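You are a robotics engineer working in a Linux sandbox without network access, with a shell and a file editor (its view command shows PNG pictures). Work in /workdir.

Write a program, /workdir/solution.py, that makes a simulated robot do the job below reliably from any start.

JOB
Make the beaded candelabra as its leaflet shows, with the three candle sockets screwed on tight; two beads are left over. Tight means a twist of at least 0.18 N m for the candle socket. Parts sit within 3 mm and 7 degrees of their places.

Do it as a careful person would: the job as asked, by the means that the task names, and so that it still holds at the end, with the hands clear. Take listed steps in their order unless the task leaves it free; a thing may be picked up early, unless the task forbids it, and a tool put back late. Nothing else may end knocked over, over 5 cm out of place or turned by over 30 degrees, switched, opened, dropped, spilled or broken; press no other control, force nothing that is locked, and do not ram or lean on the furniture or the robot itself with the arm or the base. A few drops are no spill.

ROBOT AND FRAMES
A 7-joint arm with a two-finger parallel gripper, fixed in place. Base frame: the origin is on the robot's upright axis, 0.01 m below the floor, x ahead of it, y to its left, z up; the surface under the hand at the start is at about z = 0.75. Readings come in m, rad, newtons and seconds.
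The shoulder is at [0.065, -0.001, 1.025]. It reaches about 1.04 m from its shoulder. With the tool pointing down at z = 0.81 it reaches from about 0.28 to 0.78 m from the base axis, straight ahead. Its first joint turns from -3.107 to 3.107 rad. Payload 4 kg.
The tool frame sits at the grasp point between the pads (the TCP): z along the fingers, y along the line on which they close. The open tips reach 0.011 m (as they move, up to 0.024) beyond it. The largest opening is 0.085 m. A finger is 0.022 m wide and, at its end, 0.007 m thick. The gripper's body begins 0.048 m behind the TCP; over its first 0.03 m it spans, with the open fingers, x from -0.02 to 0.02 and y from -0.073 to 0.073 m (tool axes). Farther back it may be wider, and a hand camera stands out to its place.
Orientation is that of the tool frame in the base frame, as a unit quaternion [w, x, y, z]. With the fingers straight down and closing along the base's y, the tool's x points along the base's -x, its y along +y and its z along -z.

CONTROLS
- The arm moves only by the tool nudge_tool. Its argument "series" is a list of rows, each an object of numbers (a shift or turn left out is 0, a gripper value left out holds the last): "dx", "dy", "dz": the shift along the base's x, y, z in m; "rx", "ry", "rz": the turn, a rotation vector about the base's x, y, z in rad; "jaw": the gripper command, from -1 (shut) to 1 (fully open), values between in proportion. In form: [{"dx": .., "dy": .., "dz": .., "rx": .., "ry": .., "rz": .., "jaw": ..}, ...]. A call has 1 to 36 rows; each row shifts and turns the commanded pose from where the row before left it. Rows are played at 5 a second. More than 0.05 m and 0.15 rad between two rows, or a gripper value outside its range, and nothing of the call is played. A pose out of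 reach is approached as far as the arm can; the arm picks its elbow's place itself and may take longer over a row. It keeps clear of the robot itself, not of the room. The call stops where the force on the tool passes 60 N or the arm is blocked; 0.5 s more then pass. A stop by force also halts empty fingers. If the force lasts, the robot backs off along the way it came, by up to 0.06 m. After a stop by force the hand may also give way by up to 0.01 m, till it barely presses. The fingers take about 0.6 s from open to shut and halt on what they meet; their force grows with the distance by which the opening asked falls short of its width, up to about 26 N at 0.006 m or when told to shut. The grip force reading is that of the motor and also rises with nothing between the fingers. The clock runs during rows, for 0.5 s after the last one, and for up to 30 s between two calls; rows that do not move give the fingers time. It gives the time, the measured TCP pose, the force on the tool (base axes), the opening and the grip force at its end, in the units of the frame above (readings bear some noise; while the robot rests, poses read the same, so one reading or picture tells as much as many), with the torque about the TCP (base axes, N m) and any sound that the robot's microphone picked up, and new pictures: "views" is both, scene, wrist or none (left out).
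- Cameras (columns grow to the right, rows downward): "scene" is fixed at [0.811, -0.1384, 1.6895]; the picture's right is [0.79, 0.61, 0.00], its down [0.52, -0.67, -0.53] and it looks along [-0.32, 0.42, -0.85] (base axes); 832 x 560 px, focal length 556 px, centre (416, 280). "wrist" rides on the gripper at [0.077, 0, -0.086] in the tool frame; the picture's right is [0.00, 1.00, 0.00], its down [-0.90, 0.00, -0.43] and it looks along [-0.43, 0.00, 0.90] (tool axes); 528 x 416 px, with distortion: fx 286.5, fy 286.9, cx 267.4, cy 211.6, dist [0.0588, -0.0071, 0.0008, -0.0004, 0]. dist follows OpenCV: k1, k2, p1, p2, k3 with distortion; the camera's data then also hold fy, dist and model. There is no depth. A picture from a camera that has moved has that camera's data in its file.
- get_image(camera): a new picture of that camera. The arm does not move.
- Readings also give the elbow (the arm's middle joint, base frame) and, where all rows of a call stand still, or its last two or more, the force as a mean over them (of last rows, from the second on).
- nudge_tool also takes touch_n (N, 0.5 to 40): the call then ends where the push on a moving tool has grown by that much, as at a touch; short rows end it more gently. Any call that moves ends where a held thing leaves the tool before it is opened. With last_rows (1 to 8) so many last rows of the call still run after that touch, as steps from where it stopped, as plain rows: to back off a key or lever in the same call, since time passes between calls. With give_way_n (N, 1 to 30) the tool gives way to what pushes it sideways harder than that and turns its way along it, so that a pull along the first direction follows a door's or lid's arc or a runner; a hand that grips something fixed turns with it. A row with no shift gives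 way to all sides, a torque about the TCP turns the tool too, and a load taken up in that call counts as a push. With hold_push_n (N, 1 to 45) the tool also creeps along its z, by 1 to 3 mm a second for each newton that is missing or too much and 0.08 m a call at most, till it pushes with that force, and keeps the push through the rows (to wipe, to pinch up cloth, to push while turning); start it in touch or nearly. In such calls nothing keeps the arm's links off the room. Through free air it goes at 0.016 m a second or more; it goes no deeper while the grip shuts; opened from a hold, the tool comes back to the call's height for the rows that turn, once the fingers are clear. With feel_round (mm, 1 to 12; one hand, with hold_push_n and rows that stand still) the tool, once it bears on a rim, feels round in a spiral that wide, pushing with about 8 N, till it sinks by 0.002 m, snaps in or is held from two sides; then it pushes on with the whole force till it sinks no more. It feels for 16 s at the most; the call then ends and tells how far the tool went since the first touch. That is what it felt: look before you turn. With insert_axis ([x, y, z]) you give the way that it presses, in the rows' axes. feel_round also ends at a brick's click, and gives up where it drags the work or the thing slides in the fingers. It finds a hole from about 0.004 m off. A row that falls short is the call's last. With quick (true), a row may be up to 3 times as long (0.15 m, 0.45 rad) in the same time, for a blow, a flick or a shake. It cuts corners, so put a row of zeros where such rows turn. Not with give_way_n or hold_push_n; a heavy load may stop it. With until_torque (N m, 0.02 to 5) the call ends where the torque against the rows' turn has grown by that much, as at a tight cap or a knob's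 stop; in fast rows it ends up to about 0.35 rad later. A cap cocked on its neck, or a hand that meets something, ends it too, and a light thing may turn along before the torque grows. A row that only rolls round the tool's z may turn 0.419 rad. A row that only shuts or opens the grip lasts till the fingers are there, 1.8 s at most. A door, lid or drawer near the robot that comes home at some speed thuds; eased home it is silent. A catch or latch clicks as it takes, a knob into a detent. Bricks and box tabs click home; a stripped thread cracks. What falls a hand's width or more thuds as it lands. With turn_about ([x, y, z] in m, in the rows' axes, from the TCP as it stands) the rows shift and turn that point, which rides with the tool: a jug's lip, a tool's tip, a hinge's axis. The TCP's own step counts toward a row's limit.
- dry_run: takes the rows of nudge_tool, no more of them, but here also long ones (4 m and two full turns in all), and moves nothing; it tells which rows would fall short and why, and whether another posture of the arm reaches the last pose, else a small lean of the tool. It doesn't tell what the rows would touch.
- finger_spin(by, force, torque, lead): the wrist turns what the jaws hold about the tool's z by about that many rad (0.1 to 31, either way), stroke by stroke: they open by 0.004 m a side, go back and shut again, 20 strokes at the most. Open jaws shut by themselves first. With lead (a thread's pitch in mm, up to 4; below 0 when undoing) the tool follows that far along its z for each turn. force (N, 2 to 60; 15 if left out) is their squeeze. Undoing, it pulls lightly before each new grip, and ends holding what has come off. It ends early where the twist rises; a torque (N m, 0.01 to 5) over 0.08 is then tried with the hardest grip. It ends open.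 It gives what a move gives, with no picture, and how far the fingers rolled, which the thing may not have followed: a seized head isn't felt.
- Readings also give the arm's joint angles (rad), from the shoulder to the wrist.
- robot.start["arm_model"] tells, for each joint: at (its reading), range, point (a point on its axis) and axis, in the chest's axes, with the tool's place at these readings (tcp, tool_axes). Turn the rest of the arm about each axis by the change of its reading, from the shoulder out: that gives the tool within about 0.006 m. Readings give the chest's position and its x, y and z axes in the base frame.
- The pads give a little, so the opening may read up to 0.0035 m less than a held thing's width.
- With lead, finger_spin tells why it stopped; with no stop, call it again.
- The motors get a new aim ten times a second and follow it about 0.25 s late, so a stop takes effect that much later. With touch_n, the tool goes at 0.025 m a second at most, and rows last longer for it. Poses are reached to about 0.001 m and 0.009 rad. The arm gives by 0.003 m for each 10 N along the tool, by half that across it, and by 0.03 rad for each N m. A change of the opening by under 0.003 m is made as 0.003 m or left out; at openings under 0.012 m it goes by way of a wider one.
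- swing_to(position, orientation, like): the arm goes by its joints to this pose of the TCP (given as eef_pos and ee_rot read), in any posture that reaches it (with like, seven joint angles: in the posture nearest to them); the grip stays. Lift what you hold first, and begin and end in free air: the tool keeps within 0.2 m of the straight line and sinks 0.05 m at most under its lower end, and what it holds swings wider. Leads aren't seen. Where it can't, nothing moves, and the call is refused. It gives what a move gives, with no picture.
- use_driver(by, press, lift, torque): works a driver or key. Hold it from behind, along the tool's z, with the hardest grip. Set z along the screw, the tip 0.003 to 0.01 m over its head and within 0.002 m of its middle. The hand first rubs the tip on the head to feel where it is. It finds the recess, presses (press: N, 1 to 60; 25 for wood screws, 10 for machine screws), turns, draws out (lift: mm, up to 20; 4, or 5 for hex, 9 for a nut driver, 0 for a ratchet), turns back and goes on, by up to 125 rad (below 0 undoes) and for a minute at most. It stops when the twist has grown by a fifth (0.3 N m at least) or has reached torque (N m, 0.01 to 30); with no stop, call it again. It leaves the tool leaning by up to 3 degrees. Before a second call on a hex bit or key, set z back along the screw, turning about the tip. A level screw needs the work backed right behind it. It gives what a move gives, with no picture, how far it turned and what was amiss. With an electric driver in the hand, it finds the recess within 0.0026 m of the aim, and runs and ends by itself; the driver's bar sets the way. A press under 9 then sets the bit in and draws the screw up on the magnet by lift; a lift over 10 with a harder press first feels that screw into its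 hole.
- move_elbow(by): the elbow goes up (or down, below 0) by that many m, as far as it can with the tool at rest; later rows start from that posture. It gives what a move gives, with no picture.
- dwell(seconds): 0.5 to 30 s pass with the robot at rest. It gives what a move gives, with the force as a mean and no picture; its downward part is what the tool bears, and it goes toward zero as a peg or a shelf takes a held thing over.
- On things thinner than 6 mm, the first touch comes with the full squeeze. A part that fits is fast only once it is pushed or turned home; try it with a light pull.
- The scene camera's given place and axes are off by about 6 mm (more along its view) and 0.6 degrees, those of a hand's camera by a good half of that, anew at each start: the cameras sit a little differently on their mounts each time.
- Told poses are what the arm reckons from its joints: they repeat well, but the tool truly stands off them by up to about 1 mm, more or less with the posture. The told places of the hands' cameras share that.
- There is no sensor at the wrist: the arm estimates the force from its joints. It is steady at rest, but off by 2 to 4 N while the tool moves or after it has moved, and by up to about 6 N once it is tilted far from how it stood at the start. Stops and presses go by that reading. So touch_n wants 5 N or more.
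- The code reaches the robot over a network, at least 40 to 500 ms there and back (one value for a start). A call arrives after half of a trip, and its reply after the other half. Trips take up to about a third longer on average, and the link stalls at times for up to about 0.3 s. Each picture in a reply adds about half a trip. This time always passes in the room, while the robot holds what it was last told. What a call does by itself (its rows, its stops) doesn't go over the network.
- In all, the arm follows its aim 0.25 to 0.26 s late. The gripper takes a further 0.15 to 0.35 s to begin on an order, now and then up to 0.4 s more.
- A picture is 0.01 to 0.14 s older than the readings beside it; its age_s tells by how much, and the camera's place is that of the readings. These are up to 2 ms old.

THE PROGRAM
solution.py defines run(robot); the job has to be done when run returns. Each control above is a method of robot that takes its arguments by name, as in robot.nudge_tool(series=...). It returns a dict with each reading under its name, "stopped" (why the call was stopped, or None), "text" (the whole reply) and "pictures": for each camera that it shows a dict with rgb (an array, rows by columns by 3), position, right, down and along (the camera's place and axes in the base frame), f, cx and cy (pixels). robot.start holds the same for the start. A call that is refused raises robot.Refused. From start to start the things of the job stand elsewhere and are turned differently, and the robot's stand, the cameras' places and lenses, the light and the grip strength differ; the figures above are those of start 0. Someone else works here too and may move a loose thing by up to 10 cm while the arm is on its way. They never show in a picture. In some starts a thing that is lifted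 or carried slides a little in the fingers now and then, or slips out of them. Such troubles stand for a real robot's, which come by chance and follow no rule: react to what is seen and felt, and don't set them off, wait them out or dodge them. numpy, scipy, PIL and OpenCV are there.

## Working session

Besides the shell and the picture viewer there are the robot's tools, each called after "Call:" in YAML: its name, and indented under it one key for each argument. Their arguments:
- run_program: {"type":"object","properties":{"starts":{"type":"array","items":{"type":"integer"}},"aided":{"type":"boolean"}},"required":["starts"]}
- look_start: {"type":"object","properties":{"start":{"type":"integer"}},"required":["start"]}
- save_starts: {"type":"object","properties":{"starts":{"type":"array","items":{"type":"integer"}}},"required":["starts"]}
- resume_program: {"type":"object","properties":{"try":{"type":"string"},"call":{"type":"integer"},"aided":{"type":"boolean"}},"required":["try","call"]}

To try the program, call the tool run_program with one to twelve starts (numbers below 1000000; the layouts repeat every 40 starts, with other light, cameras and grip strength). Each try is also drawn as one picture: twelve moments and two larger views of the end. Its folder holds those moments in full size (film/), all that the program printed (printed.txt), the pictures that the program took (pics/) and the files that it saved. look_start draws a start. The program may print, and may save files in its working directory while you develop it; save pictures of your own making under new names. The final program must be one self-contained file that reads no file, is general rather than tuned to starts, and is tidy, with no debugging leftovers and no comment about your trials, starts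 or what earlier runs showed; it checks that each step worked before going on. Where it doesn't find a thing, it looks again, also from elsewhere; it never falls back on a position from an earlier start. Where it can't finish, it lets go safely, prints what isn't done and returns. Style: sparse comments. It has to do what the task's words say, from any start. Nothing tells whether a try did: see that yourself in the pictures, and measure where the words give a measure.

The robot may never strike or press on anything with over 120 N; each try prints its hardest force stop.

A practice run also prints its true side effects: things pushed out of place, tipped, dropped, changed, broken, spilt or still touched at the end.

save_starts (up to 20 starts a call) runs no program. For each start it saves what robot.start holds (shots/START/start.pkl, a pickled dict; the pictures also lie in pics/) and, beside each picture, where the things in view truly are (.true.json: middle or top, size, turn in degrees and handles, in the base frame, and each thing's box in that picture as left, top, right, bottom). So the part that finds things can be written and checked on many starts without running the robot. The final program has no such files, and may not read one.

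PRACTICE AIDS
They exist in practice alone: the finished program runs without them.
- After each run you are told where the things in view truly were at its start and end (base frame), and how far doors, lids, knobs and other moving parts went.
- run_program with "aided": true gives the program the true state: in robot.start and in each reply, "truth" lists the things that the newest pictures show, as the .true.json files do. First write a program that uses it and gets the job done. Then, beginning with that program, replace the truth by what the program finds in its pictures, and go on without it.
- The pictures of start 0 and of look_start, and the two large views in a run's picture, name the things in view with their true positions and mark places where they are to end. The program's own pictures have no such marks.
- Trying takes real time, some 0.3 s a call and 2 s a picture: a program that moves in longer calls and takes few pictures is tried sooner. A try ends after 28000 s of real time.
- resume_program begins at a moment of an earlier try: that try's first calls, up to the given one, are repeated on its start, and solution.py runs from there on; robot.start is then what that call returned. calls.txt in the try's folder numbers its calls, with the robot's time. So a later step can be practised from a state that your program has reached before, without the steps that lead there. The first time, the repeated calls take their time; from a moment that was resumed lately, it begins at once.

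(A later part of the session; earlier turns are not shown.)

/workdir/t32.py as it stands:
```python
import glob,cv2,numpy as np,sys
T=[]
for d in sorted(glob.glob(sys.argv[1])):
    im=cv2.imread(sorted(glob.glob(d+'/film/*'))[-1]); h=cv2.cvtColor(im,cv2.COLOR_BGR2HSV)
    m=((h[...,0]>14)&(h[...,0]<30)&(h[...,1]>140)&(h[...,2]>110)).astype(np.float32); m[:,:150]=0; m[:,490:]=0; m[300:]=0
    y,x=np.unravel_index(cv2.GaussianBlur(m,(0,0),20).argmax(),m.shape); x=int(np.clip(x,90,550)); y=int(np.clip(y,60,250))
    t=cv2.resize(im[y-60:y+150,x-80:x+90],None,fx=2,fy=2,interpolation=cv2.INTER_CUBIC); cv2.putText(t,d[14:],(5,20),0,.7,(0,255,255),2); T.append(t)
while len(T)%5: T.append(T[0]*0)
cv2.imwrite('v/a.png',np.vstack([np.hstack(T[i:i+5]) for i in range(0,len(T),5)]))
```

Call:
run_program:
  starts: [6003,6053,6105,6120,6166,6209,6256,6299,6342,6388,6431,6475]

```text
start 6003: the program ran to its end; ended at 2781 s after 1556 calls; force stops 0; side effects: none; picture: runs/041_start6003/film.png
truly, at the start (base frame, m): teal saucer bead middle [0.254, 0.631, 0.758], turned -44.0 degrees; pink ball bead middle [0.418, 0.582, 0.765], turned -44.0 degrees; cream barrel bead middle [0.148, 0.518, 0.768], turned -44.0 degrees; drip pan middle [0.645, 0.263, 0.755], turned 135.0 degrees; purple barrel bead middle [0.188, 0.572, 0.768], turned 147.0 degrees; cream saucer bead middle [0.233, 0.448, 0.758], turned 140.0 degrees; teal ball bead middle [0.363, 0.632, 0.765], turned -44.0 degrees; pink saucer bead middle [0.328, 0.574, 0.758], turned -45.0 degrees; cream ball bead middle [0.382, 0.509, 0.765], turned -44.0 degrees; drip pan middle [0.778, 0.202, 0.755], turned 78.0 degrees; teal saucer bead middle [0.255, 0.521, 0.758], turned -44.0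 degrees; pink ball bead middle [0.288, 0.686, 0.765], turned -10.0 degrees; cream barrel bead middle [0.29, 0.421, 0.768], turned 37.0 degrees; drip pan middle [0.354, 0.293, 0.755], turned 132.0 degrees; candle socket middle [0.529, 0.234, 0.763], turned 117.0 degrees; candle socket middle [0.502, 0.277, 0.763], turned -94.0 degrees
truly, at the end (base frame, m): teal saucer bead middle [0.561, 0.344, 0.78], turned -59.0 degrees; pink ball bead middle [0.439, 0.464, 0.804], turned 44.0 degrees; cream barrel bead middle [0.561, 0.344, 0.839], turned 176.0 degrees; drip pan middle [0.561, 0.344, 0.864], turned 166.0 degrees; purple barrel bead middle [0.5, 0.404, 0.79], turned 134.0 degrees; cream saucer bead middle [0.5, 0.405, 0.818], turned 123.0 degrees; teal ball bead middle [0.5, 0.404, 0.842], turned -56.0 degrees; pink saucer bead middle [0.5, 0.404, 0.867], turned -166.0 degrees; cream ball bead middle [0.5, 0.404, 0.891], turned 120.0 degrees; drip pan middle [0.5, 0.404, 0.913], turned 58.0 degrees; teal saucer bead middle [0.44, 0.464, 0.78], turned 23.0 degrees; pink ball bead middle [0.561, 0.344, 0.804], turned -55.0 degrees; cream barrel bead middle [0.44, 0.464, 0.839], turned 16.0 degrees; drip pan middle [0.44, 0.464, 0.864], turned 117.0 degrees; candle socket middle [0.561, 0.344, 0.882], turned -167.0 degrees; candle socket middle [0.44, 0.464, 0.882], turned -64.0 degrees
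Trying again: the teal saucer is not between the fingers
The candelabra is built.

start 6053: the program ran to its end; ended at 1662 s after 828 calls; force stops 0; side effects: none; picture: runs/041_start6053/film.png
truly, at the start (base frame, m): teal saucer bead middle [0.339, 0.585, 0.764], turned 162.0 degrees; pink ball bead middle [0.483, 0.53, 0.771], turned -45.0 degrees; cream barrel bead middle [0.172, 0.481, 0.774], turned -143.0 degrees; drip pan middle [0.716, 0.249, 0.761], turned -163.0 degrees; purple barrel bead middle [0.267, 0.528, 0.774], turned -45.0 degrees; cream saucer bead middle [0.263, 0.419, 0.764], turned -45.0 degrees; teal ball bead middle [0.429, 0.581, 0.771], turned -45.0 degrees; pink saucer bead middle [0.396, 0.537, 0.764], turned -33.0 degrees; cream ball bead middle [0.428, 0.475, 0.771], turned -45.0 degrees; drip pan middle [0.84, 0.169, 0.761], turned -10.0 degrees; teal saucer bead middle [0.304, 0.486, 0.764], turned 17.0 degrees; pink ball bead middle [0.375, 0.636, 0.771], turned -45.0 degrees; cream barrel bead middle [0.318, 0.368, 0.774], turned -45.0 degrees; drip pan middle [0.52, 0.222, 0.761], turned 179.0 degrees; candle socket middle [0.574, 0.454, 0.769], turned 26.0 degrees; candle socket middle [0.642, 0.124, 0.769], turned -132.0 degrees
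truly, at the end (base frame, m): teal saucer bead middle [0.622, 0.29, 0.786], turned 145.0 degrees; pink ball bead middle [0.502, 0.41, 0.81], turned -35.0 degrees; cream barrel bead middle [0.622, 0.29, 0.845], turned 77.0 degrees; drip pan middle [0.622, 0.29, 0.87], turned 120.0 degrees; purple barrel bead middle [0.562, 0.351, 0.796], turned 170.0 degrees; cream saucer bead middle [0.562, 0.351, 0.824], turned -170.0 degrees; teal ball bead middle [0.561, 0.35, 0.848], turned -70.0 degrees; pink saucer bead middle [0.562, 0.35, 0.873], turned -147.0 degrees; cream ball bead middle [0.562, 0.35, 0.897], turned -43.0 degrees; drip pan middle [0.561, 0.35, 0.919], turned 64.0 degrees; teal saucer bead middle [0.501, 0.41, 0.786], turned 6.0 degrees; pink ball bead middle [0.622, 0.291, 0.81], turned -49.0 degrees; cream barrel bead middle [0.502, 0.41, 0.845], turned -164.0 degrees; drip pan middle [0.502, 0.41, 0.87], turned -150.0 degrees; candle socket middle [0.622, 0.29, 0.888], turned -151.0 degrees; candle socket middle [0.501, 0.41, 0.888], turned -177.0 degrees
Trying again: the cream barrel is no longer where it was
The candelabra is built.

start 6105: the program ran to its end; ended at 1607 s after 845 calls; force stops 0; side effects: none; picture: runs/041_start6105/film.png
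truly, at the start (base frame, m): teal saucer bead middle [0.316, 0.584, 0.762], turned -42.0 degrees; pink ball bead middle [0.482, 0.539, 0.77], turned -42.0 degrees; cream barrel bead middle [0.228, 0.501, 0.773], turned -21.0 degrees; drip pan middle [0.887, 0.202, 0.76], turned 95.0 degrees; purple barrel bead middle [0.266, 0.528, 0.773], turned -42.0 degrees; cream saucer bead middle [0.289, 0.401, 0.762], turned 180.0 degrees; teal ball bead middle [0.398, 0.577, 0.77], turned -20.0 degrees; pink saucer bead middle [0.38, 0.513, 0.762], turned 147.0 degrees; cream ball bead middle [0.429, 0.482, 0.77], turned -42.0 degrees; drip pan middle [0.789, 0.091, 0.76], turned -1.0 degrees; teal saucer bead middle [0.32, 0.474, 0.762], turned -42.0 degrees; pink ball bead middle [0.369, 0.641, 0.77], turned -42.0 degrees; cream barrel bead middle [0.338, 0.35, 0.773], turned 56.0 degrees; drip pan middle [0.688, 0.157, 0.76], turned 34.0 degrees; candle socket middle [0.652, 0.395, 0.768], turned -143.0 degrees; candle socket middle [0.63, 0.097, 0.768], turned 105.0 degrees
truly, at the end (base frame, m): teal saucer bead middle [0.631, 0.306, 0.784], turned -41.0 degrees; pink ball bead middle [0.506, 0.42, 0.809], turned -31.0 degrees; cream barrel bead middle [0.631, 0.305, 0.844], turned -142.0 degrees; drip pan middle [0.568, 0.363, 0.918], turned 169.0 degrees; purple barrel bead middle [0.568, 0.363, 0.795], turned -37.0 degrees; cream saucer bead middle [0.568, 0.363, 0.822], turned 82.0 degrees; teal ball bead middle [0.568, 0.363, 0.847], turned -140.0 degrees; pink saucer bead middle [0.568, 0.363, 0.871], turned 147.0 degrees; cream ball bead middle [0.568, 0.363, 0.896], turned -148.0 degrees; drip pan middle [0.631, 0.305, 0.869], turned -13.0 degrees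; teal saucer bead middle [0.506, 0.42, 0.784], turned -37.0 degrees; pink ball bead middle [0.632, 0.306, 0.809], turned -167.0 degrees; cream barrel bead middle [0.506, 0.42, 0.844], turned -53.0 degrees; drip pan middle [0.505, 0.42, 0.869], turned 79.0 degrees; candle socket middle [0.506, 0.42, 0.886], turned -36.0 degrees; candle socket middle [0.631, 0.306, 0.886], turned -58.0 degrees
Trying again: the gold socket had to be pushed clear
The candelabra is built.

start 6120: the program ran to its end; ended at 2788 s after 1465 calls; force stops 0; side effects: none; picture: runs/041_start6120/film.png
truly, at the start (base frame, m): teal saucer bead middle [0.297, 0.577, 0.76], turned -40.0 degrees; pink ball bead middle [0.464, 0.54, 0.768], turned -40.0 degrees; cream barrel bead middle [0.185, 0.452, 0.771], turned 152.0 degrees; drip pan middle [0.664, 0.398, 0.758], turned -11.0 degrees; purple barrel bead middle [0.236, 0.49, 0.771], turned 157.0 degrees; cream saucer bead middle [0.255, 0.409, 0.76], turned -40.0 degrees; teal ball bead middle [0.406, 0.586, 0.768], turned -40.0 degrees; pink saucer bead middle [0.356, 0.53, 0.76], turned -40.0 degrees; cream ball bead middle [0.414, 0.507, 0.768], turned -128.0 degrees; drip pan middle [0.7, 0.041, 0.758], turned -97.0 degrees; teal saucer bead middle [0.306, 0.467, 0.76], turned -40.0 degrees; pink ball bead middle [0.343, 0.613, 0.768], turned 176.0 degrees; cream barrel bead middle [0.314, 0.363, 0.771], turned -40.0 degrees; drip pan middle [0.637, 0.133, 0.758], turned -132.0 degrees; candle socket middle [0.849, 0.257, 0.765], turned -139.0 degrees; candle socket middle [0.531, 0.21, 0.765], turned 40.0 degrees
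truly, at the end (base frame, m): teal saucer bead middle [0.624, 0.312, 0.782], turned -50.0 degrees; pink ball bead middle [0.624, 0.312, 0.807], turned -29.0 degrees; cream barrel bead middle [0.494, 0.423, 0.841], turned 135.0 degrees; drip pan middle [0.495, 0.423, 0.866], turned 19.0 degrees; purple barrel bead middle [0.559, 0.368, 0.793], turned 147.0 degrees; cream saucer bead middle [0.559, 0.367, 0.82], turned -31.0 degrees; teal ball bead middle [0.559, 0.368, 0.845], turned -142.0 degrees; pink saucer bead middle [0.559, 0.368, 0.869], turned -36.0 degrees; cream ball bead middle [0.559, 0.368, 0.893], turned 118.0 degrees; drip pan middle [0.559, 0.367, 0.915], turned -161.0 degrees; teal saucer bead middle [0.495, 0.423, 0.782], turned -32.0 degrees; pink ball bead middle [0.495, 0.422, 0.807], turned 166.0 degrees; cream barrel bead middle [0.624, 0.312, 0.841], turned -146.0 degrees; drip pan middle [0.624, 0.313, 0.866], turned -86.0 degrees; candle socket middle [0.559, 0.367, 0.933], turned 179.0 degrees; candle socket middle [0.495, 0.423, 0.884], turned -46.0 degrees
Trying again: the cream barrel is no longer where it was
The candelabra is built.

start 6166: the program ran to its end; ended at 1609 s after 858 calls; force stops 0; side effects: none; picture: runs/041_start6166/film.png
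truly, at the start (base frame, m): teal saucer bead middle [0.376, 0.59, 0.749], turned -52.0 degrees; pink ball bead middle [0.535, 0.52, 0.756], turned -46.0 degrees; cream barrel bead middle [0.224, 0.476, 0.759], turned 136.0 degrees; drip pan middle [0.753, 0.223, 0.746], turned 36.0 degrees; purple barrel bead middle [0.271, 0.518, 0.759], turned 179.0 degrees; cream saucer bead middle [0.263, 0.427, 0.749], turned -59.0 degrees; teal ball bead middle [0.482, 0.572, 0.756], turned -46.0 degrees; pink saucer bead middle [0.427, 0.522, 0.749], turned -46.0 degrees; cream ball bead middle [0.48, 0.473, 0.756], turned -37.0 degrees; drip pan middle [0.764, -0.036, 0.744], turned 12.0 degrees; teal saucer bead middle [0.365, 0.479, 0.749], turned -52.0 degrees; pink ball bead middle [0.429, 0.628, 0.756], turned -46.0 degrees; cream barrel bead middle [0.343, 0.353, 0.759], turned -14.0 degrees; drip pan middle [0.71, 0.135, 0.746], turned 170.0 degrees; candle socket middle [0.595, 0.103, 0.754], turned 87.0 degrees; candle socket middle [0.632, 0.173, 0.754], turned -77.0 degrees
truly, at the end (base frame, m): teal saucer bead middle [0.669, 0.277, 0.771], turned -54.0 degrees; pink ball bead middle [0.552, 0.4, 0.795], turned -35.0 degrees; cream barrel bead middle [0.669, 0.276, 0.83], turned 6.0 degrees; drip pan middle [0.61, 0.338, 0.904], turned 3.0 degrees; purple barrel bead middle [0.61, 0.338, 0.781], turned 178.0 degrees; cream saucer bead middle [0.611, 0.338, 0.809], turned 169.0 degrees; teal ball bead middle [0.61, 0.338, 0.833], turned -146.0 degrees; pink saucer bead middle [0.61, 0.338, 0.857], turned -48.0 degrees; cream ball bead middle [0.611, 0.338, 0.882], turned -146.0 degrees; drip pan middle [0.669, 0.276, 0.855], turned -27.0 degrees;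 teal saucer bead middle [0.551, 0.4, 0.771], turned -178.0 degrees; pink ball bead middle [0.669, 0.276, 0.795], turned 138.0 degrees; cream barrel bead middle [0.552, 0.399, 0.83], turned -10.0 degrees; drip pan middle [0.552, 0.399, 0.855], turned 103.0 degrees; candle socket middle [0.552, 0.4, 0.872], turned -171.0 degrees; candle socket middle [0.61, 0.338, 0.921], turned -30.0 degrees
Trying again: the gold socket has slid in the fingers
The candelabra is built.

start 6209: the program ran to its end; ended at 2201 s after 1460 calls; force stops 0; side effects: none; picture: runs/041_start6209/film.png
truly, at the start (base frame, m): teal saucer bead middle [0.357, 0.476, 0.752], turned -51.0 degrees; pink ball bead middle [0.514, 0.407, 0.759], turned -51.0 degrees; cream barrel bead middle [0.261, 0.407, 0.762], turned -149.0 degrees; drip pan middle [0.861, 0.039, 0.749], turned 64.0 degrees; purple barrel bead middle [0.299, 0.428, 0.762], turned -51.0 degrees; cream saucer bead middle [0.28, 0.282, 0.752], turned 25.0 degrees; teal ball bead middle [0.466, 0.464, 0.759], turned -51.0 degrees; pink saucer bead middle [0.401, 0.427, 0.752], turned 21.0 degrees; cream ball bead middle [0.453, 0.358, 0.759], turned -51.0 degrees; drip pan middle [0.711, -0.039, 0.749], turned -27.0 degrees; teal saucer bead middle [0.345, 0.366, 0.752], turned -51.0 degrees; pink ball bead middle [0.417, 0.524, 0.759], turned -51.0 degrees; cream barrel bead middle [0.357, 0.249, 0.762], turned 33.0 degrees; drip pan middle [0.674, 0.061, 0.749], turned 6.0 degrees; candle socket middle [0.506, 0.031, 0.757], turned -88.0 degrees; candle socket middle [0.741, 0.088, 0.757], turned 150.0 degrees
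truly, at the end (base frame, m): teal saucer bead middle [0.626, 0.153, 0.774], turned -35.0 degrees; pink ball bead middle [0.52, 0.287, 0.798], turned -150.0 degrees; cream barrel bead middle [0.626, 0.153, 0.833], turned 79.0 degrees; drip pan middle [0.573, 0.22, 0.907], turned -9.0 degrees; purple barrel bead middle [0.573, 0.22, 0.784], turned -83.0 degrees; cream saucer bead middle [0.573, 0.22, 0.812], turned 19.0 degrees; teal ball bead middle [0.573, 0.22, 0.836], turned -165.0 degrees; pink saucer bead middle [0.573, 0.22, 0.861], turned -94.0 degrees; cream ball bead middle [0.573, 0.221, 0.885], turned -160.0 degrees; drip pan middle [0.626, 0.153, 0.858], turned 19.0 degrees; teal saucer bead middle [0.52, 0.287, 0.774], turned -164.0 degrees; pink ball bead middle [0.625, 0.153, 0.798], turned -62.0 degrees; cream barrel bead middle [0.52, 0.287, 0.833], turned 35.0 degrees; drip pan middle [0.52, 0.287, 0.858], turned -62.0 degrees; candle socket middle [0.52, 0.287, 0.876], turned -123.0 degrees; candle socket middle [0.573, 0.22, 0.924], turned 163.0 degrees
The candelabra is built.

start 6256: the program ran to its end; ended at 1662 s after 827 calls; force stops 0; side effects: none; picture: runs/041_start6256/film.png
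truly, at the start (base frame, m): teal saucer bead middle [0.164, 0.639, 0.756], turned -42.0 degrees; pink ball bead middle [0.33, 0.596, 0.763], turned -42.0 degrees; cream barrel bead middle [0.092, 0.519, 0.766], turned -129.0 degrees; drip pan middle [0.576, 0.319, 0.753], turned -76.0 degrees; purple barrel bead middle [0.114, 0.582, 0.766], turned -42.0 degrees; cream saucer bead middle [0.129, 0.467, 0.756], turned -41.0 degrees; teal ball bead middle [0.273, 0.645, 0.763], turned -42.0 degrees; pink saucer bead middle [0.221, 0.591, 0.756], turned -42.0 degrees; cream ball bead middle [0.278, 0.538, 0.763], turned -42.0 degrees; drip pan middle [0.537, 0.063, 0.753], turned 102.0 degrees; teal saucer bead middle [0.169, 0.529, 0.756], turned -42.0 degrees; pink ball bead middle [0.174, 0.741, 0.754], turned 78.0 degrees; cream barrel bead middle [0.174, 0.425, 0.766], turned -42.0 degrees; drip pan middle [0.312, 0.291, 0.753], turned 90.0 degrees; candle socket middle [0.538, 0.221, 0.76], turned 78.0 degrees; candle socket middle [0.393, 0.263, 0.76], turned 101.0 degrees
truly, at the end (base frame, m): teal saucer bead middle [0.481, 0.364, 0.778], turned -67.0 degrees; pink ball bead middle [0.355, 0.477, 0.802], turned -79.0 degrees; cream barrel bead middle [0.481, 0.364, 0.837], turned 88.0 degrees; drip pan middle [0.418, 0.421, 0.911], turned -90.0 degrees; purple barrel bead middle [0.418, 0.421, 0.788], turned 1.0 degrees; cream saucer bead middle [0.418, 0.421, 0.816], turned -98.0 degrees; teal ball bead middle [0.418, 0.421, 0.84], turned 28.0 degrees; pink saucer bead middle [0.418, 0.42, 0.864], turned 32.0 degrees; cream ball bead middle [0.418, 0.42, 0.889], turned -76.0 degrees; drip pan middle [0.481, 0.364, 0.862], turned 39.0 degrees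; teal saucer bead middle [0.354, 0.478, 0.778], turned 38.0 degrees; pink ball bead middle [0.481, 0.363, 0.802], turned -115.0 degrees; cream barrel bead middle [0.355, 0.478, 0.837], turned -78.0 degrees; drip pan middle [0.355, 0.478, 0.862], turned -172.0 degrees; candle socket middle [0.481, 0.364, 0.879], turned -36.0 degrees; candle socket middle [0.355, 0.478, 0.879], turned 67.0 degrees
The candelabra is built.

start 6299: the program ran to its end; ended at 1835 s after 908 calls; force stops 0; side effects: none; picture: runs/041_start6299/film.png
truly, at the start (base frame, m): teal saucer bead middle [0.182, 0.629, 0.75], turned 130.0 degrees; pink ball bead middle [0.347, 0.558, 0.757], turned 73.0 degrees; cream barrel bead middle [0.054, 0.507, 0.76], turned -88.0 degrees; drip pan middle [0.645, 0.245, 0.747], turned -151.0 degrees; purple barrel bead middle [0.128, 0.519, 0.76], turned -58.0 degrees; cream saucer bead middle [0.138, 0.44, 0.75], turned -46.0 degrees; teal ball bead middle [0.308, 0.598, 0.757], turned -46.0 degrees; pink saucer bead middle [0.218, 0.571, 0.75], turned 169.0 degrees; cream ball bead middle [0.289, 0.49, 0.757], turned -95.0 degrees; drip pan middle [0.662, 0.052, 0.743], turned 148.0 degrees; teal saucer bead middle [0.195, 0.492, 0.75], turned -46.0 degrees; pink ball bead middle [0.247, 0.648, 0.757], turned -16.0 degrees; cream barrel bead middle [0.16, 0.385, 0.76], turned 16.0 degrees; drip pan middle [0.54, 0.155, 0.747], turned -99.0 degrees; candle socket middle [0.456, 0.175, 0.755], turned 6.0 degrees; candle socket middle [0.436, 0.257, 0.755], turned 61.0 degrees
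truly, at the end (base frame, m): teal saucer bead middle [0.493, 0.302, 0.772], turned -39.0 degrees; pink ball bead middle [0.376, 0.426, 0.796], turned 47.0 degrees; cream barrel bead middle [0.493, 0.302, 0.831], turned -129.0 degrees; drip pan middle [0.434, 0.364, 0.905], turned -144.0 degrees; purple barrel bead middle [0.434, 0.364, 0.782], turned -105.0 degrees; cream saucer bead middle [0.434, 0.363, 0.81], turned -99.0 degrees; teal ball bead middle [0.434, 0.363, 0.834], turned 22.0 degrees; pink saucer bead middle [0.434, 0.364, 0.858], turned -126.0 degrees; cream ball bead middle [0.434, 0.364, 0.883], turned -13.0 degrees; drip pan middle [0.492, 0.301, 0.856], turned 158.0 degrees; teal saucer bead middle [0.376, 0.426, 0.772], turned -99.0 degrees; pink ball bead middle [0.493, 0.302, 0.796], turned -141.0 degrees; cream barrel bead middle [0.376, 0.425, 0.831], turned 87.0 degrees; drip pan middle [0.376, 0.426, 0.856], turned -82.0 degrees; candle socket middle [0.376, 0.426, 0.873], turned -69.0 degrees; candle socket middle [0.492, 0.302, 0.873], turned -30.0 degrees
Trying again: the purple barrel is not between the fingers
The candelabra is built.

start 6342: the program ran to its end; ended at 2320 s after 1464 calls; force stops 0; side effects: none; picture: runs/041_start6342/film.png
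truly, at the start (base frame, m): teal saucer bead middle [0.509, 0.338, 0.755], turned -16.0 degrees; pink ball bead middle [0.585, 0.176, 0.762], turned -87.0 degrees; cream barrel bead middle [0.356, 0.342, 0.765], turned 50.0 degrees; drip pan middle [0.609, -0.179, 0.752], turned 7.0 degrees; purple barrel bead middle [0.41, 0.324, 0.765], turned 173.0 degrees; cream saucer bead middle [0.347, 0.24, 0.755], turned -87.0 degrees; teal ball bead middle [0.579, 0.251, 0.762], turned -87.0 degrees; pink saucer bead middle [0.505, 0.249, 0.755], turned -87.0 degrees; cream ball bead middle [0.527, 0.152, 0.762], turned -89.0 degrees; drip pan middle [0.47, -0.291, 0.752], turned 84.0 degrees; teal saucer bead middle [0.424, 0.242, 0.755], turned -87.0 degrees; pink ball bead middle [0.569, 0.361, 0.762], turned -4.0 degrees; cream barrel bead middle [0.345, 0.18, 0.765], turned -12.0 degrees; drip pan middle [0.655, -0.262, 0.752], turned -160.0 degrees; candle socket middle [0.621, -0.006, 0.76], turned -21.0 degrees; candle socket middle [0.384, -0.139, 0.76], turned -112.0 degrees
truly, at the end (base frame, m): teal saucer bead middle [0.527, -0.096, 0.777], turned -43.0 degrees; pink ball bead middle [0.519, 0.073, 0.801], turned -96.0 degrees; cream barrel bead middle [0.527, -0.097, 0.836], turned 14.0 degrees; drip pan middle [0.528, -0.097, 0.861], turned 34.0 degrees; purple barrel bead middle [0.523, -0.011, 0.787], turned 137.0 degrees; cream saucer bead middle [0.524, -0.011, 0.815], turned 134.0 degrees; teal ball bead middle [0.524, -0.012, 0.839], turned 141.0 degrees; pink saucer bead middle [0.524, -0.012, 0.863], turned 142.0 degrees; cream ball bead middle [0.523, -0.011, 0.888], turned -5.0 degrees; drip pan middle [0.519, 0.073, 0.861], turned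 -143.0 degrees; teal saucer bead middle [0.519, 0.074, 0.777], turned -137.0 degrees; pink ball bead middle [0.527, -0.096, 0.801], turned -27.0 degrees; cream barrel bead middle [0.519, 0.073, 0.836], turned -64.0 degrees; drip pan middle [0.523, -0.012, 0.91], turned -124.0 degrees; candle socket middle [0.528, -0.096, 0.878], turned 149.0 degrees; candle socket middle [0.52, 0.073, 0.878], turned -93.0 degrees
The candelabra is built.

start 6388: the program ran to its end; ended at 1903 s after 1079 calls; force stops 0; side effects: none; picture: runs/041_start6388/film.png
truly, at the start (base frame, m): teal saucer bead middle [0.506, 0.267, 0.761], turned 72.0 degrees; pink ball bead middle [0.579, 0.128, 0.769], turned -88.0 degrees; cream barrel bead middle [0.362, 0.253, 0.772], turned -90.0 degrees; drip pan middle [0.338, -0.13, 0.759], turned 172.0 degrees; purple barrel bead middle [0.42, 0.274, 0.772], turned -88.0 degrees; cream saucer bead middle [0.343, 0.197, 0.761], turned -88.0 degrees; teal ball bead middle [0.575, 0.202, 0.769], turned -88.0 degrees; pink saucer bead middle [0.501, 0.202, 0.761], turned -88.0 degrees; cream ball bead middle [0.484, 0.148, 0.769], turned -93.0 degrees; drip pan middle [0.525, -0.397, 0.759], turned 175.0 degrees; teal saucer bead middle [0.42, 0.198, 0.761], turned -88.0 degrees; pink ball bead middle [0.573, 0.279, 0.769], turned -88.0 degrees; cream barrel bead middle [0.348, 0.122, 0.772], turned -88.0 degrees; drip pan middle [0.419, -0.171, 0.759], turned -85.0 degrees; candle socket middle [0.573, -0.235, 0.767], turned -34.0 degrees; candle socket middle [0.497, -0.219, 0.767], turned -54.0 degrees
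truly, at the end (base frame, m): teal saucer bead middle [0.515, -0.142, 0.783], turned -43.0 degrees; pink ball bead middle [0.512, 0.028, 0.808], turned 9.0 degrees; cream barrel bead middle [0.515, -0.143, 0.843], turned -120.0 degrees; drip pan middle [0.512, 0.028, 0.868], turned -144.0 degrees; purple barrel bead middle [0.514, -0.058, 0.794], turned -137.0 degrees; cream saucer bead middle [0.514, -0.057, 0.821], turned 143.0 degrees; teal ball bead middle [0.514, -0.058, 0.846], turned 150.0 degrees; pink saucer bead middle [0.514, -0.057, 0.87], turned 149.0 degrees; cream ball bead middle [0.514, -0.057, 0.895], turned 134.0 degrees; drip pan middle [0.513, -0.058, 0.917], turned 114.0 degrees; teal saucer bead middle [0.512, 0.027, 0.783], turned -135.0 degrees; pink ball bead middle [0.515, -0.143, 0.808], turned 133.0 degrees; drip pan middle [0.515, -0.143, 0.868], turned -64.0 degrees; candle socket middle [0.514, -0.057, 0.934], turned -58.0 degrees; candle socket middle [0.515, -0.142, 0.885], turned -57.0 degrees; candle socket middle [0.512, 0.028, 0.885], turned -65.0 degrees
Trying again: the cream ball is no longer where it was
The candelabra is built.

start 6431: the program ran to its end; ended at 1544 s after 808 calls; force stops 0; side effects: none; picture: runs/041_start6431/film.png
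truly, at the start (base frame, m): teal saucer bead middle [0.304, 0.477, 0.758], turned -49.0 degrees; pink ball bead middle [0.446, 0.372, 0.765], turned 45.0 degrees; cream barrel bead middle [0.178, 0.393, 0.768], turned 60.0 degrees; drip pan middle [0.806, 0.104, 0.751], turned -94.0 degrees; purple barrel bead middle [0.229, 0.441, 0.768], turned -82.0 degrees; cream saucer bead middle [0.229, 0.301, 0.758], turned 122.0 degrees; teal ball bead middle [0.413, 0.468, 0.765], turned -49.0 degrees; pink saucer bead middle [0.354, 0.421, 0.758], turned -49.0 degrees; cream ball bead middle [0.384, 0.357, 0.765], turned 177.0 degrees; drip pan middle [0.683, -0.045, 0.755], turned 43.0 degrees; teal saucer bead middle [0.295, 0.368, 0.758], turned -49.0 degrees; pink ball bead middle [0.343, 0.549, 0.765], turned -116.0 degrees; cream barrel bead middle [0.299, 0.26, 0.768], turned -165.0 degrees; drip pan middle [0.411, 0.123, 0.755], turned 46.0 degrees; candle socket middle [0.628, 0.01, 0.763], turned 45.0 degrees; candle socket middle [0.554, -0.026, 0.768], turned 131.0 degrees
truly, at the end (base frame, m): teal saucer bead middle [0.582, 0.162, 0.78], turned -177.0 degrees; pink ball bead middle [0.473, 0.292, 0.804], turned 59.0 degrees; cream barrel bead middle [0.582, 0.162, 0.839], turned -77.0 degrees; drip pan middle [0.527, 0.227, 0.913], turned -25.0 degrees; purple barrel bead middle [0.528, 0.227, 0.79], turned 118.0 degrees; cream saucer bead middle [0.528, 0.227, 0.818], turned -8.0 degrees; teal ball bead middle [0.528, 0.228, 0.842], turned -163.0 degrees; pink saucer bead middle [0.528, 0.227, 0.867], turned -170.0 degrees; cream ball bead middle [0.528, 0.227, 0.891], turned 84.0 degrees; drip pan middle [0.582, 0.162, 0.864], turned 97.0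 degrees; teal saucer bead middle [0.472, 0.292, 0.78], turned -46.0 degrees; pink ball bead middle [0.583, 0.162, 0.804], turned 122.0 degrees; cream barrel bead middle [0.472, 0.292, 0.839], turned 89.0 degrees; drip pan middle [0.473, 0.291, 0.864], turned -40.0 degrees; candle socket middle [0.528, 0.227, 0.931], turned -150.0 degrees; candle socket middle [0.473, 0.292, 0.882], turned 55.0 degrees
The candelabra is built.

start 6475: the program ran to its end; ended at 2643 s after 1581 calls; force stops 0; side effects: none; picture: runs/041_start6475/film.png
truly, at the start (base frame, m): teal saucer bead middle [0.176, 0.594, 0.75], turned -45.0 degrees; pink ball bead middle [0.338, 0.541, 0.758], turned -45.0 degrees; cream barrel bead middle [0.095, 0.497, 0.761], turned -67.0 degrees; drip pan middle [0.615, 0.281, 0.748], turned -50.0 degrees; purple barrel bead middle [0.122, 0.541, 0.761], turned -45.0 degrees; cream saucer bead middle [0.118, 0.432, 0.75], turned -45.0 degrees; teal ball bead middle [0.285, 0.593, 0.758], turned -45.0 degrees; pink saucer bead middle [0.23, 0.542, 0.75], turned -45.0 degrees; cream ball bead middle [0.298, 0.513, 0.758], turned -132.0 degrees; drip pan middle [0.499, -0.011, 0.748], turned 26.0 degrees; teal saucer bead middle [0.174, 0.484, 0.75], turned -45.0 degrees; pink ball bead middle [0.231, 0.648, 0.758], turned -45.0 degrees; cream barrel bead middle [0.192, 0.388, 0.761], turned -38.0 degrees; drip pan middle [0.556, 0.194, 0.748], turned -27.0 degrees; candle socket middle [0.46, 0.077, 0.756], turned -44.0 degrees; candle socket middle [0.321, 0.231, 0.756], turned -4.0 degrees
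truly, at the end (base frame, m): teal saucer bead middle [0.474, 0.299, 0.772], turned -179.0 degrees; pink ball bead middle [0.357, 0.421, 0.797], turned 41.0 degrees; cream barrel bead middle [0.474, 0.298, 0.832], turned -100.0 degrees; drip pan middle [0.415, 0.36, 0.906], turned 58.0 degrees; purple barrel bead middle [0.415, 0.361, 0.783], turned 29.0 degrees; cream saucer bead middle [0.415, 0.361, 0.81], turned 14.0 degrees; teal ball bead middle [0.415, 0.36, 0.835], turned 22.0 degrees; pink saucer bead middle [0.415, 0.36, 0.859], turned 20.0 degrees; cream ball bead middle [0.415, 0.36, 0.884], turned -171.0 degrees; drip pan middle [0.356, 0.421, 0.857], turned 165.0 degrees; teal saucer bead middle [0.357, 0.421, 0.772], turned -91.0 degrees; pink ball bead middle [0.474, 0.299, 0.797], turned 179.0 degrees; cream barrel bead middle [0.356, 0.421, 0.832], turned 27.0 degrees; drip pan middle [0.474, 0.298, 0.857], turned 4.0 degrees; candle socket middle [0.474, 0.299, 0.874], turned -148.0 degrees; candle socket middle [0.356, 0.422, 0.874], turned 96.0 degrees
Trying again: the cream saucer is not between the fingers
The candelabra is built.
```

```bash
cd /workdir && export OMP_NUM_THREADS=1 OPENBLAS_NUM_THREADS=1 && python t32.py 'runs/041*'; ls runs/041_start6209; head -c 1500 runs/041_start6209/calls.txt; echo; for d in runs/041_*; do echo $d $(grep -c finger_spin $d/calls.txt) $(grep -n finger_spin $d/calls.txt | cut -d: -f1 | tr '\n' ' ' | cut -c1-200); done
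```

```text
calls.txt
film
film.png
pics
printed.txt
solution.py
1 1.3 s nudge_tool
2 2.5 s nudge_tool
3 5.5 s nudge_tool
4 8.7 s nudge_tool
5 10.5 s nudge_tool
6 12.0 s nudge_tool
7 14.1 s nudge_tool
8 15.4 s nudge_tool
9 16.2 s nudge_tool
10 18.0 s nudge_tool
11 20.4 s move_elbow
12 21.2 s nudge_tool
13 23.6 s nudge_tool
14 25.0 s nudge_tool
15 26.3 s move_elbow
16 27.1 s nudge_tool
17 28.6 s nudge_tool
18 29.4 s nudge_tool
19 32.0 s nudge_tool
20 33.2 s move_elbow
21 34.0 s nudge_tool
22 37.5 s nudge_tool
23 39.5 s nudge_tool
24 40.3 s nudge_tool
25 42.8 s nudge_tool
26 43.8 s nudge_tool
27 44.6 s nudge_tool
28 46.7 s nudge_tool
29 47.5 s nudge_tool
30 50.6 s nudge_tool
31 51.4 s nudge_tool
32 54.1 s nudge_tool
33 54.9 s nudge_tool
34 58.1 s nudge_tool
35 59.5 s nudge_tool
36 60.3 s nudge_tool
37 69.2 s nudge_tool
38 70.8 s nudge_tool
39 72.6 s nudge_tool
40 74.2 s nudge_tool
41 75.3 s nudge_tool
42 76.1 s nudge_tool
43 79.2 s nudge_tool
44 80.4 s move_elbow
45 83.2 s nudge_tool
46 85.3 s move_elbow
47 86.1 s nudge_tool
48 87.2 s nudge_tool
49 88.0 s nudge_tool
50 89.9 s nudge_tool
51 91.4 s nudge_tool
52 104.2 s nudge_tool
53 107.6 s nudge_tool
54 109.1 s move_elbow
55 111.9 s nudge_tool
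56 113.3 s move_elbow
57 114.1 s nudge_tool
58 115.4 s nudge_tool
59 118.5 s nudge_tool
60 121.4 s nudge_tool
61 122.5 s move_elbow
62 123.3 s nudge_tool
63 124.4 s nudge_tool
64 126.8 s nudge_tool
65 127.6 s nudge_tool
66 129.4 s nudge_tool
67 130.2 s nudge_tool
68 136.8 s nudge_tool
69 138.2 s nudge_tool
70 139.0 s nudge_tool
71 140.1 s nudge_tool
72
runs/041_start6003 27 467 472 477 482 487 492 497 585 672 839 844 849 854 859 864 869 956 1044 1247 1252 1257 1262 1266 1271 1276 1363 1451
runs/041_start6053 21 445 450 455 460 465 470 475 588 592 597 601 605 609 613 744 749 754 758 762 767 771
runs/041_start6105 23 454 459 464 469 474 479 484 489 614 618 622 626 630 634 638 764 768 772 776 780 784 788 792
runs/041_start6120 27 452 457 462 467 472 476 481 569 656 827 832 836 840 844 848 852 939 1026 1156 1161 1166 1170 1174 1179 1183 1270 1359
runs/041_start6166 21 442 446 451 456 460 465 470 583 587 591 595 599 603 607 764 768 772 776 780 784 788
runs/041_start6209 28 364 369 374 379 384 389 394 482 570 751 755 760 764 768 772 777 865 953 1150 1155 1160 1164 1169 1173 1178 1181 1267 1355
runs/041_start6256 22 385 390 395 400 405 410 415 549 554 559 564 569 574 579 584 740 746 751 756 761 766 771
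runs/041_start6299 22 436 441 446 451 456 461 466 616 620 625 630 635 640 645 650 807 812 817 822 827 832 837
runs/041_start6342 28 388 393 397 401 405 409 413 500 588 772 776 780 784 788 792 796 800 887 975 1159 1163 1167 1171 1175 1179 1183 1271 1359
runs/041_start6388 23 436 440 444 448 452 456 460 609 613 617 621 625 629 633 721 809 991 995 999 1003 1007 1011 1015
runs/041_start6431 23 337 342 347 352 357 362 367 372 528 533 537 542 546 551 555 720 725 729 734 738 743 747 752
runs/041_start6475 28 426 431 436 441 446 451 456 545 633 721 809 989 994 999 1004 1009 1014 1019 1107 1284 1289 1294 1299 1304 1309 1314 1403 1491
```

View /workdir/v/a.png

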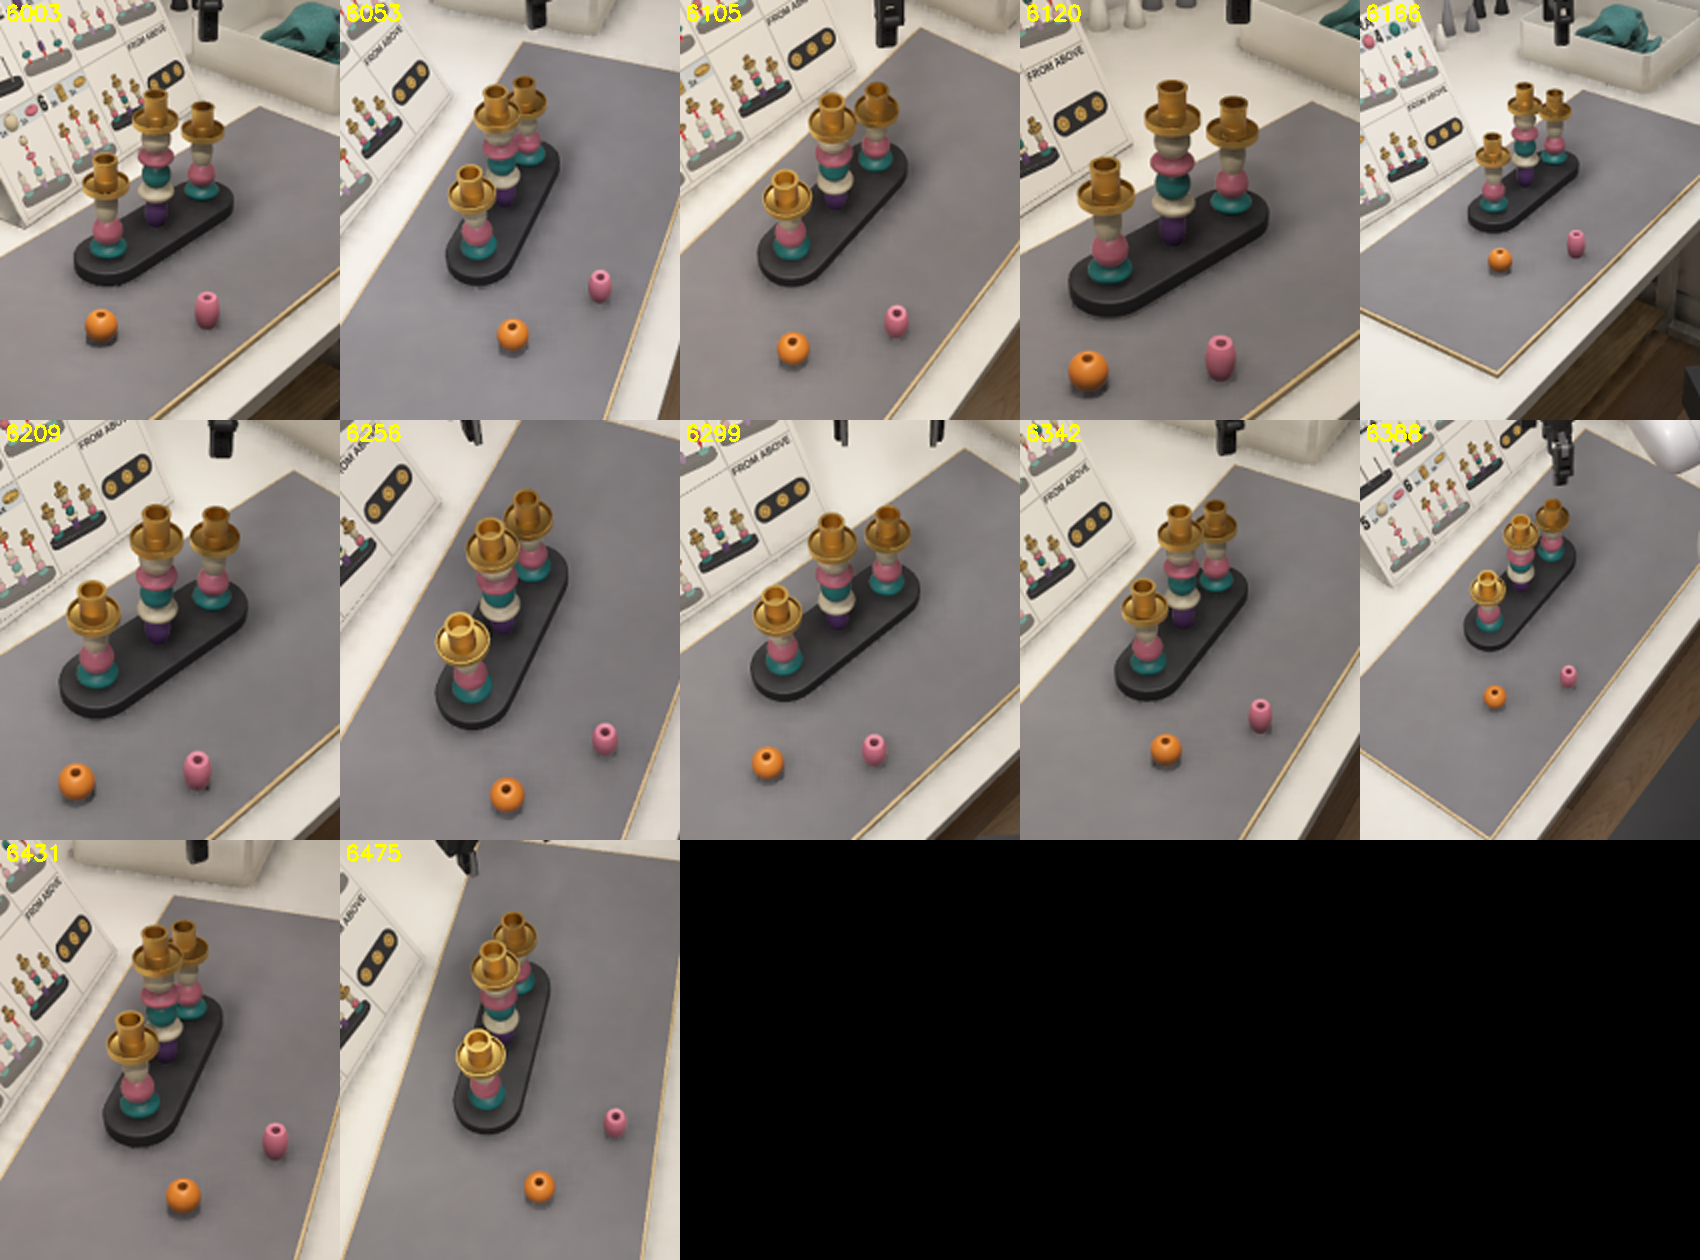

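```bash
cd /workdir && grep -n "def " src/p7_job.py src/p6*.py | head -80; grep -n "WOUND" src/*.py
```

```text
src/p7_job.py:27:    def __init__(self, robot):
src/p7_job.py:35:    def travel(self, target):
src/p7_job.py:39:    def open_to(self, opening):
src/p7_job.py:43:    def view(self):
src/p7_job.py:48:    def look_from(self, tool):
src/p7_job.py:52:    def back_off(self):
src/p7_job.py:55:    def rod_tip(self, rod):
src/p7_job.py:58:    def rod_yaw(self, rod):
src/p7_job.py:65:    def locate_mat(self):
src/p7_job.py:79:    def tour(self, round_number):
src/p7_job.py:91:    def learn_table(self, views):
src/p7_job.py:99:    def calibrate(self, views):
src/p7_job.py:108:    def survey(self):
src/p7_job.py:142:    def sight_rods(self):
src/p7_job.py:158:    def inspect(self, part):
src/p7_job.py:165:    def confirm(self, part, views):
src/p7_job.py:179:    def reach_for(self, part, tool):
src/p7_job.py:185:    def close_on(self, part, width):
src/p7_job.py:191:    def pick(self, part, grip, views):
src/p7_job.py:217:    def carry(self, target, *onward):
src/p7_job.py:220:    def set_down(self, rest):
src/p7_job.py:233:    def make_room(self, part):
src/p7_job.py:249:    def handle(self, part, direct=True):
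src/p7_job.py:260:    def fetch(self, kind):
src/p7_job.py:273:    def bring_forward(self):
src/p7_job.py:278:    def free_hand(self):
src/p7_job.py:294:    def gap_in(self, views):
src/p7_job.py:300:    def check_seat(self):
src/p7_job.py:302:        def seated(views):
src/p7_job.py:311:    def over_rod(self, rod, gap):
src/p7_job.py:318:    def check_aim(self, rod):
src/p7_job.py:330:    def enter(self, rod):
src/p7_job.py:343:    def take_on_rod(self, rod, gap):
src/p7_job.py:358:    def slide_on(self, rod, shape, way):
src/p7_job.py:368:    def wind_back(self, height):
src/p7_job.py:376:    def tighten(self):
src/p7_job.py:390:    def screw_on(self, rod):
src/p7_job.py:404:    def mount_next(self):
src/p7_job.py:428:    def restore_spares(self):
src/p7_job.py:442:    def persist(self, step):
src/p7_job.py:452:    def build(self):
src/p7_job.py:460:    def stand_clear(self):
src/p7_job.py:471:def run(robot):
src/p6_plan.py:13:def surface(piece, spacing):
src/p6_plan.py:24:def hand_skin(width_mm):
src/p6_plan.py:32:def skin(shape):
src/p6_plan.py:36:def cells(points):
src/p6_plan.py:41:def standing(part):
src/p6_plan.py:48:    def __init__(self, arm, mat):
src/p6_plan.py:53:    def floor(self):
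src/p6_plan.py:57:    def candelabra(self):
src/p6_plan.py:60:    def things(self, without=None):
src/p6_plan.py:63:    def clearance(self, tool, width, bodies):
src/p6_plan.py:72:    def within_reach(self, tool):
src/p6_plan.py:78:    def route(self, target, width):
src/p6_plan.py:89:    def relief(self):
src/p6_plan.py:98:    def haul(self, target, held):
src/p6_plan.py:123:    def outlook(self, point, ray):
src/p6_plan.py:141:    def grip_pose(self, part, across, pitch, width):
src/p6_plan.py:156:    def room(self, tool, width, opening, part):
src/p6_plan.py:163:    def grips(self, part, choices):
src/p6_plan.py:177:    def free_spots(self, part):
src/p6_plan.py:190:    def rests(self, part, grip, slope, spots):
src/p6_plan.py:210:    def plan(self, part, direct=True, staged=True):
src/p6_plan.py:234:    def awkward_plan(self, part):
src/p6_plan.py:240:    def without(self, *parts):
src/p6_plan.py:245:    def blocker(self, part):
src/p6_plan.py:256:    def shove(self, part):
src/p6_plan.py:258:        def gap(way):
src/p6_plan.py:273:    def gets_shut_in(self, part):
src/p7_job.py:10:WOUND, UNWOUND = 1.4, -2.6
src/p7_job.py:374:                   for roll in np.linspace(arm.roll, WOUND, 4)[1:]])
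src/p7_job.py:395:            if arm.spin(by=max(arm.roll - UNWOUND, 0.1), lead=THREAD_PITCH, torque=SNUG):
```

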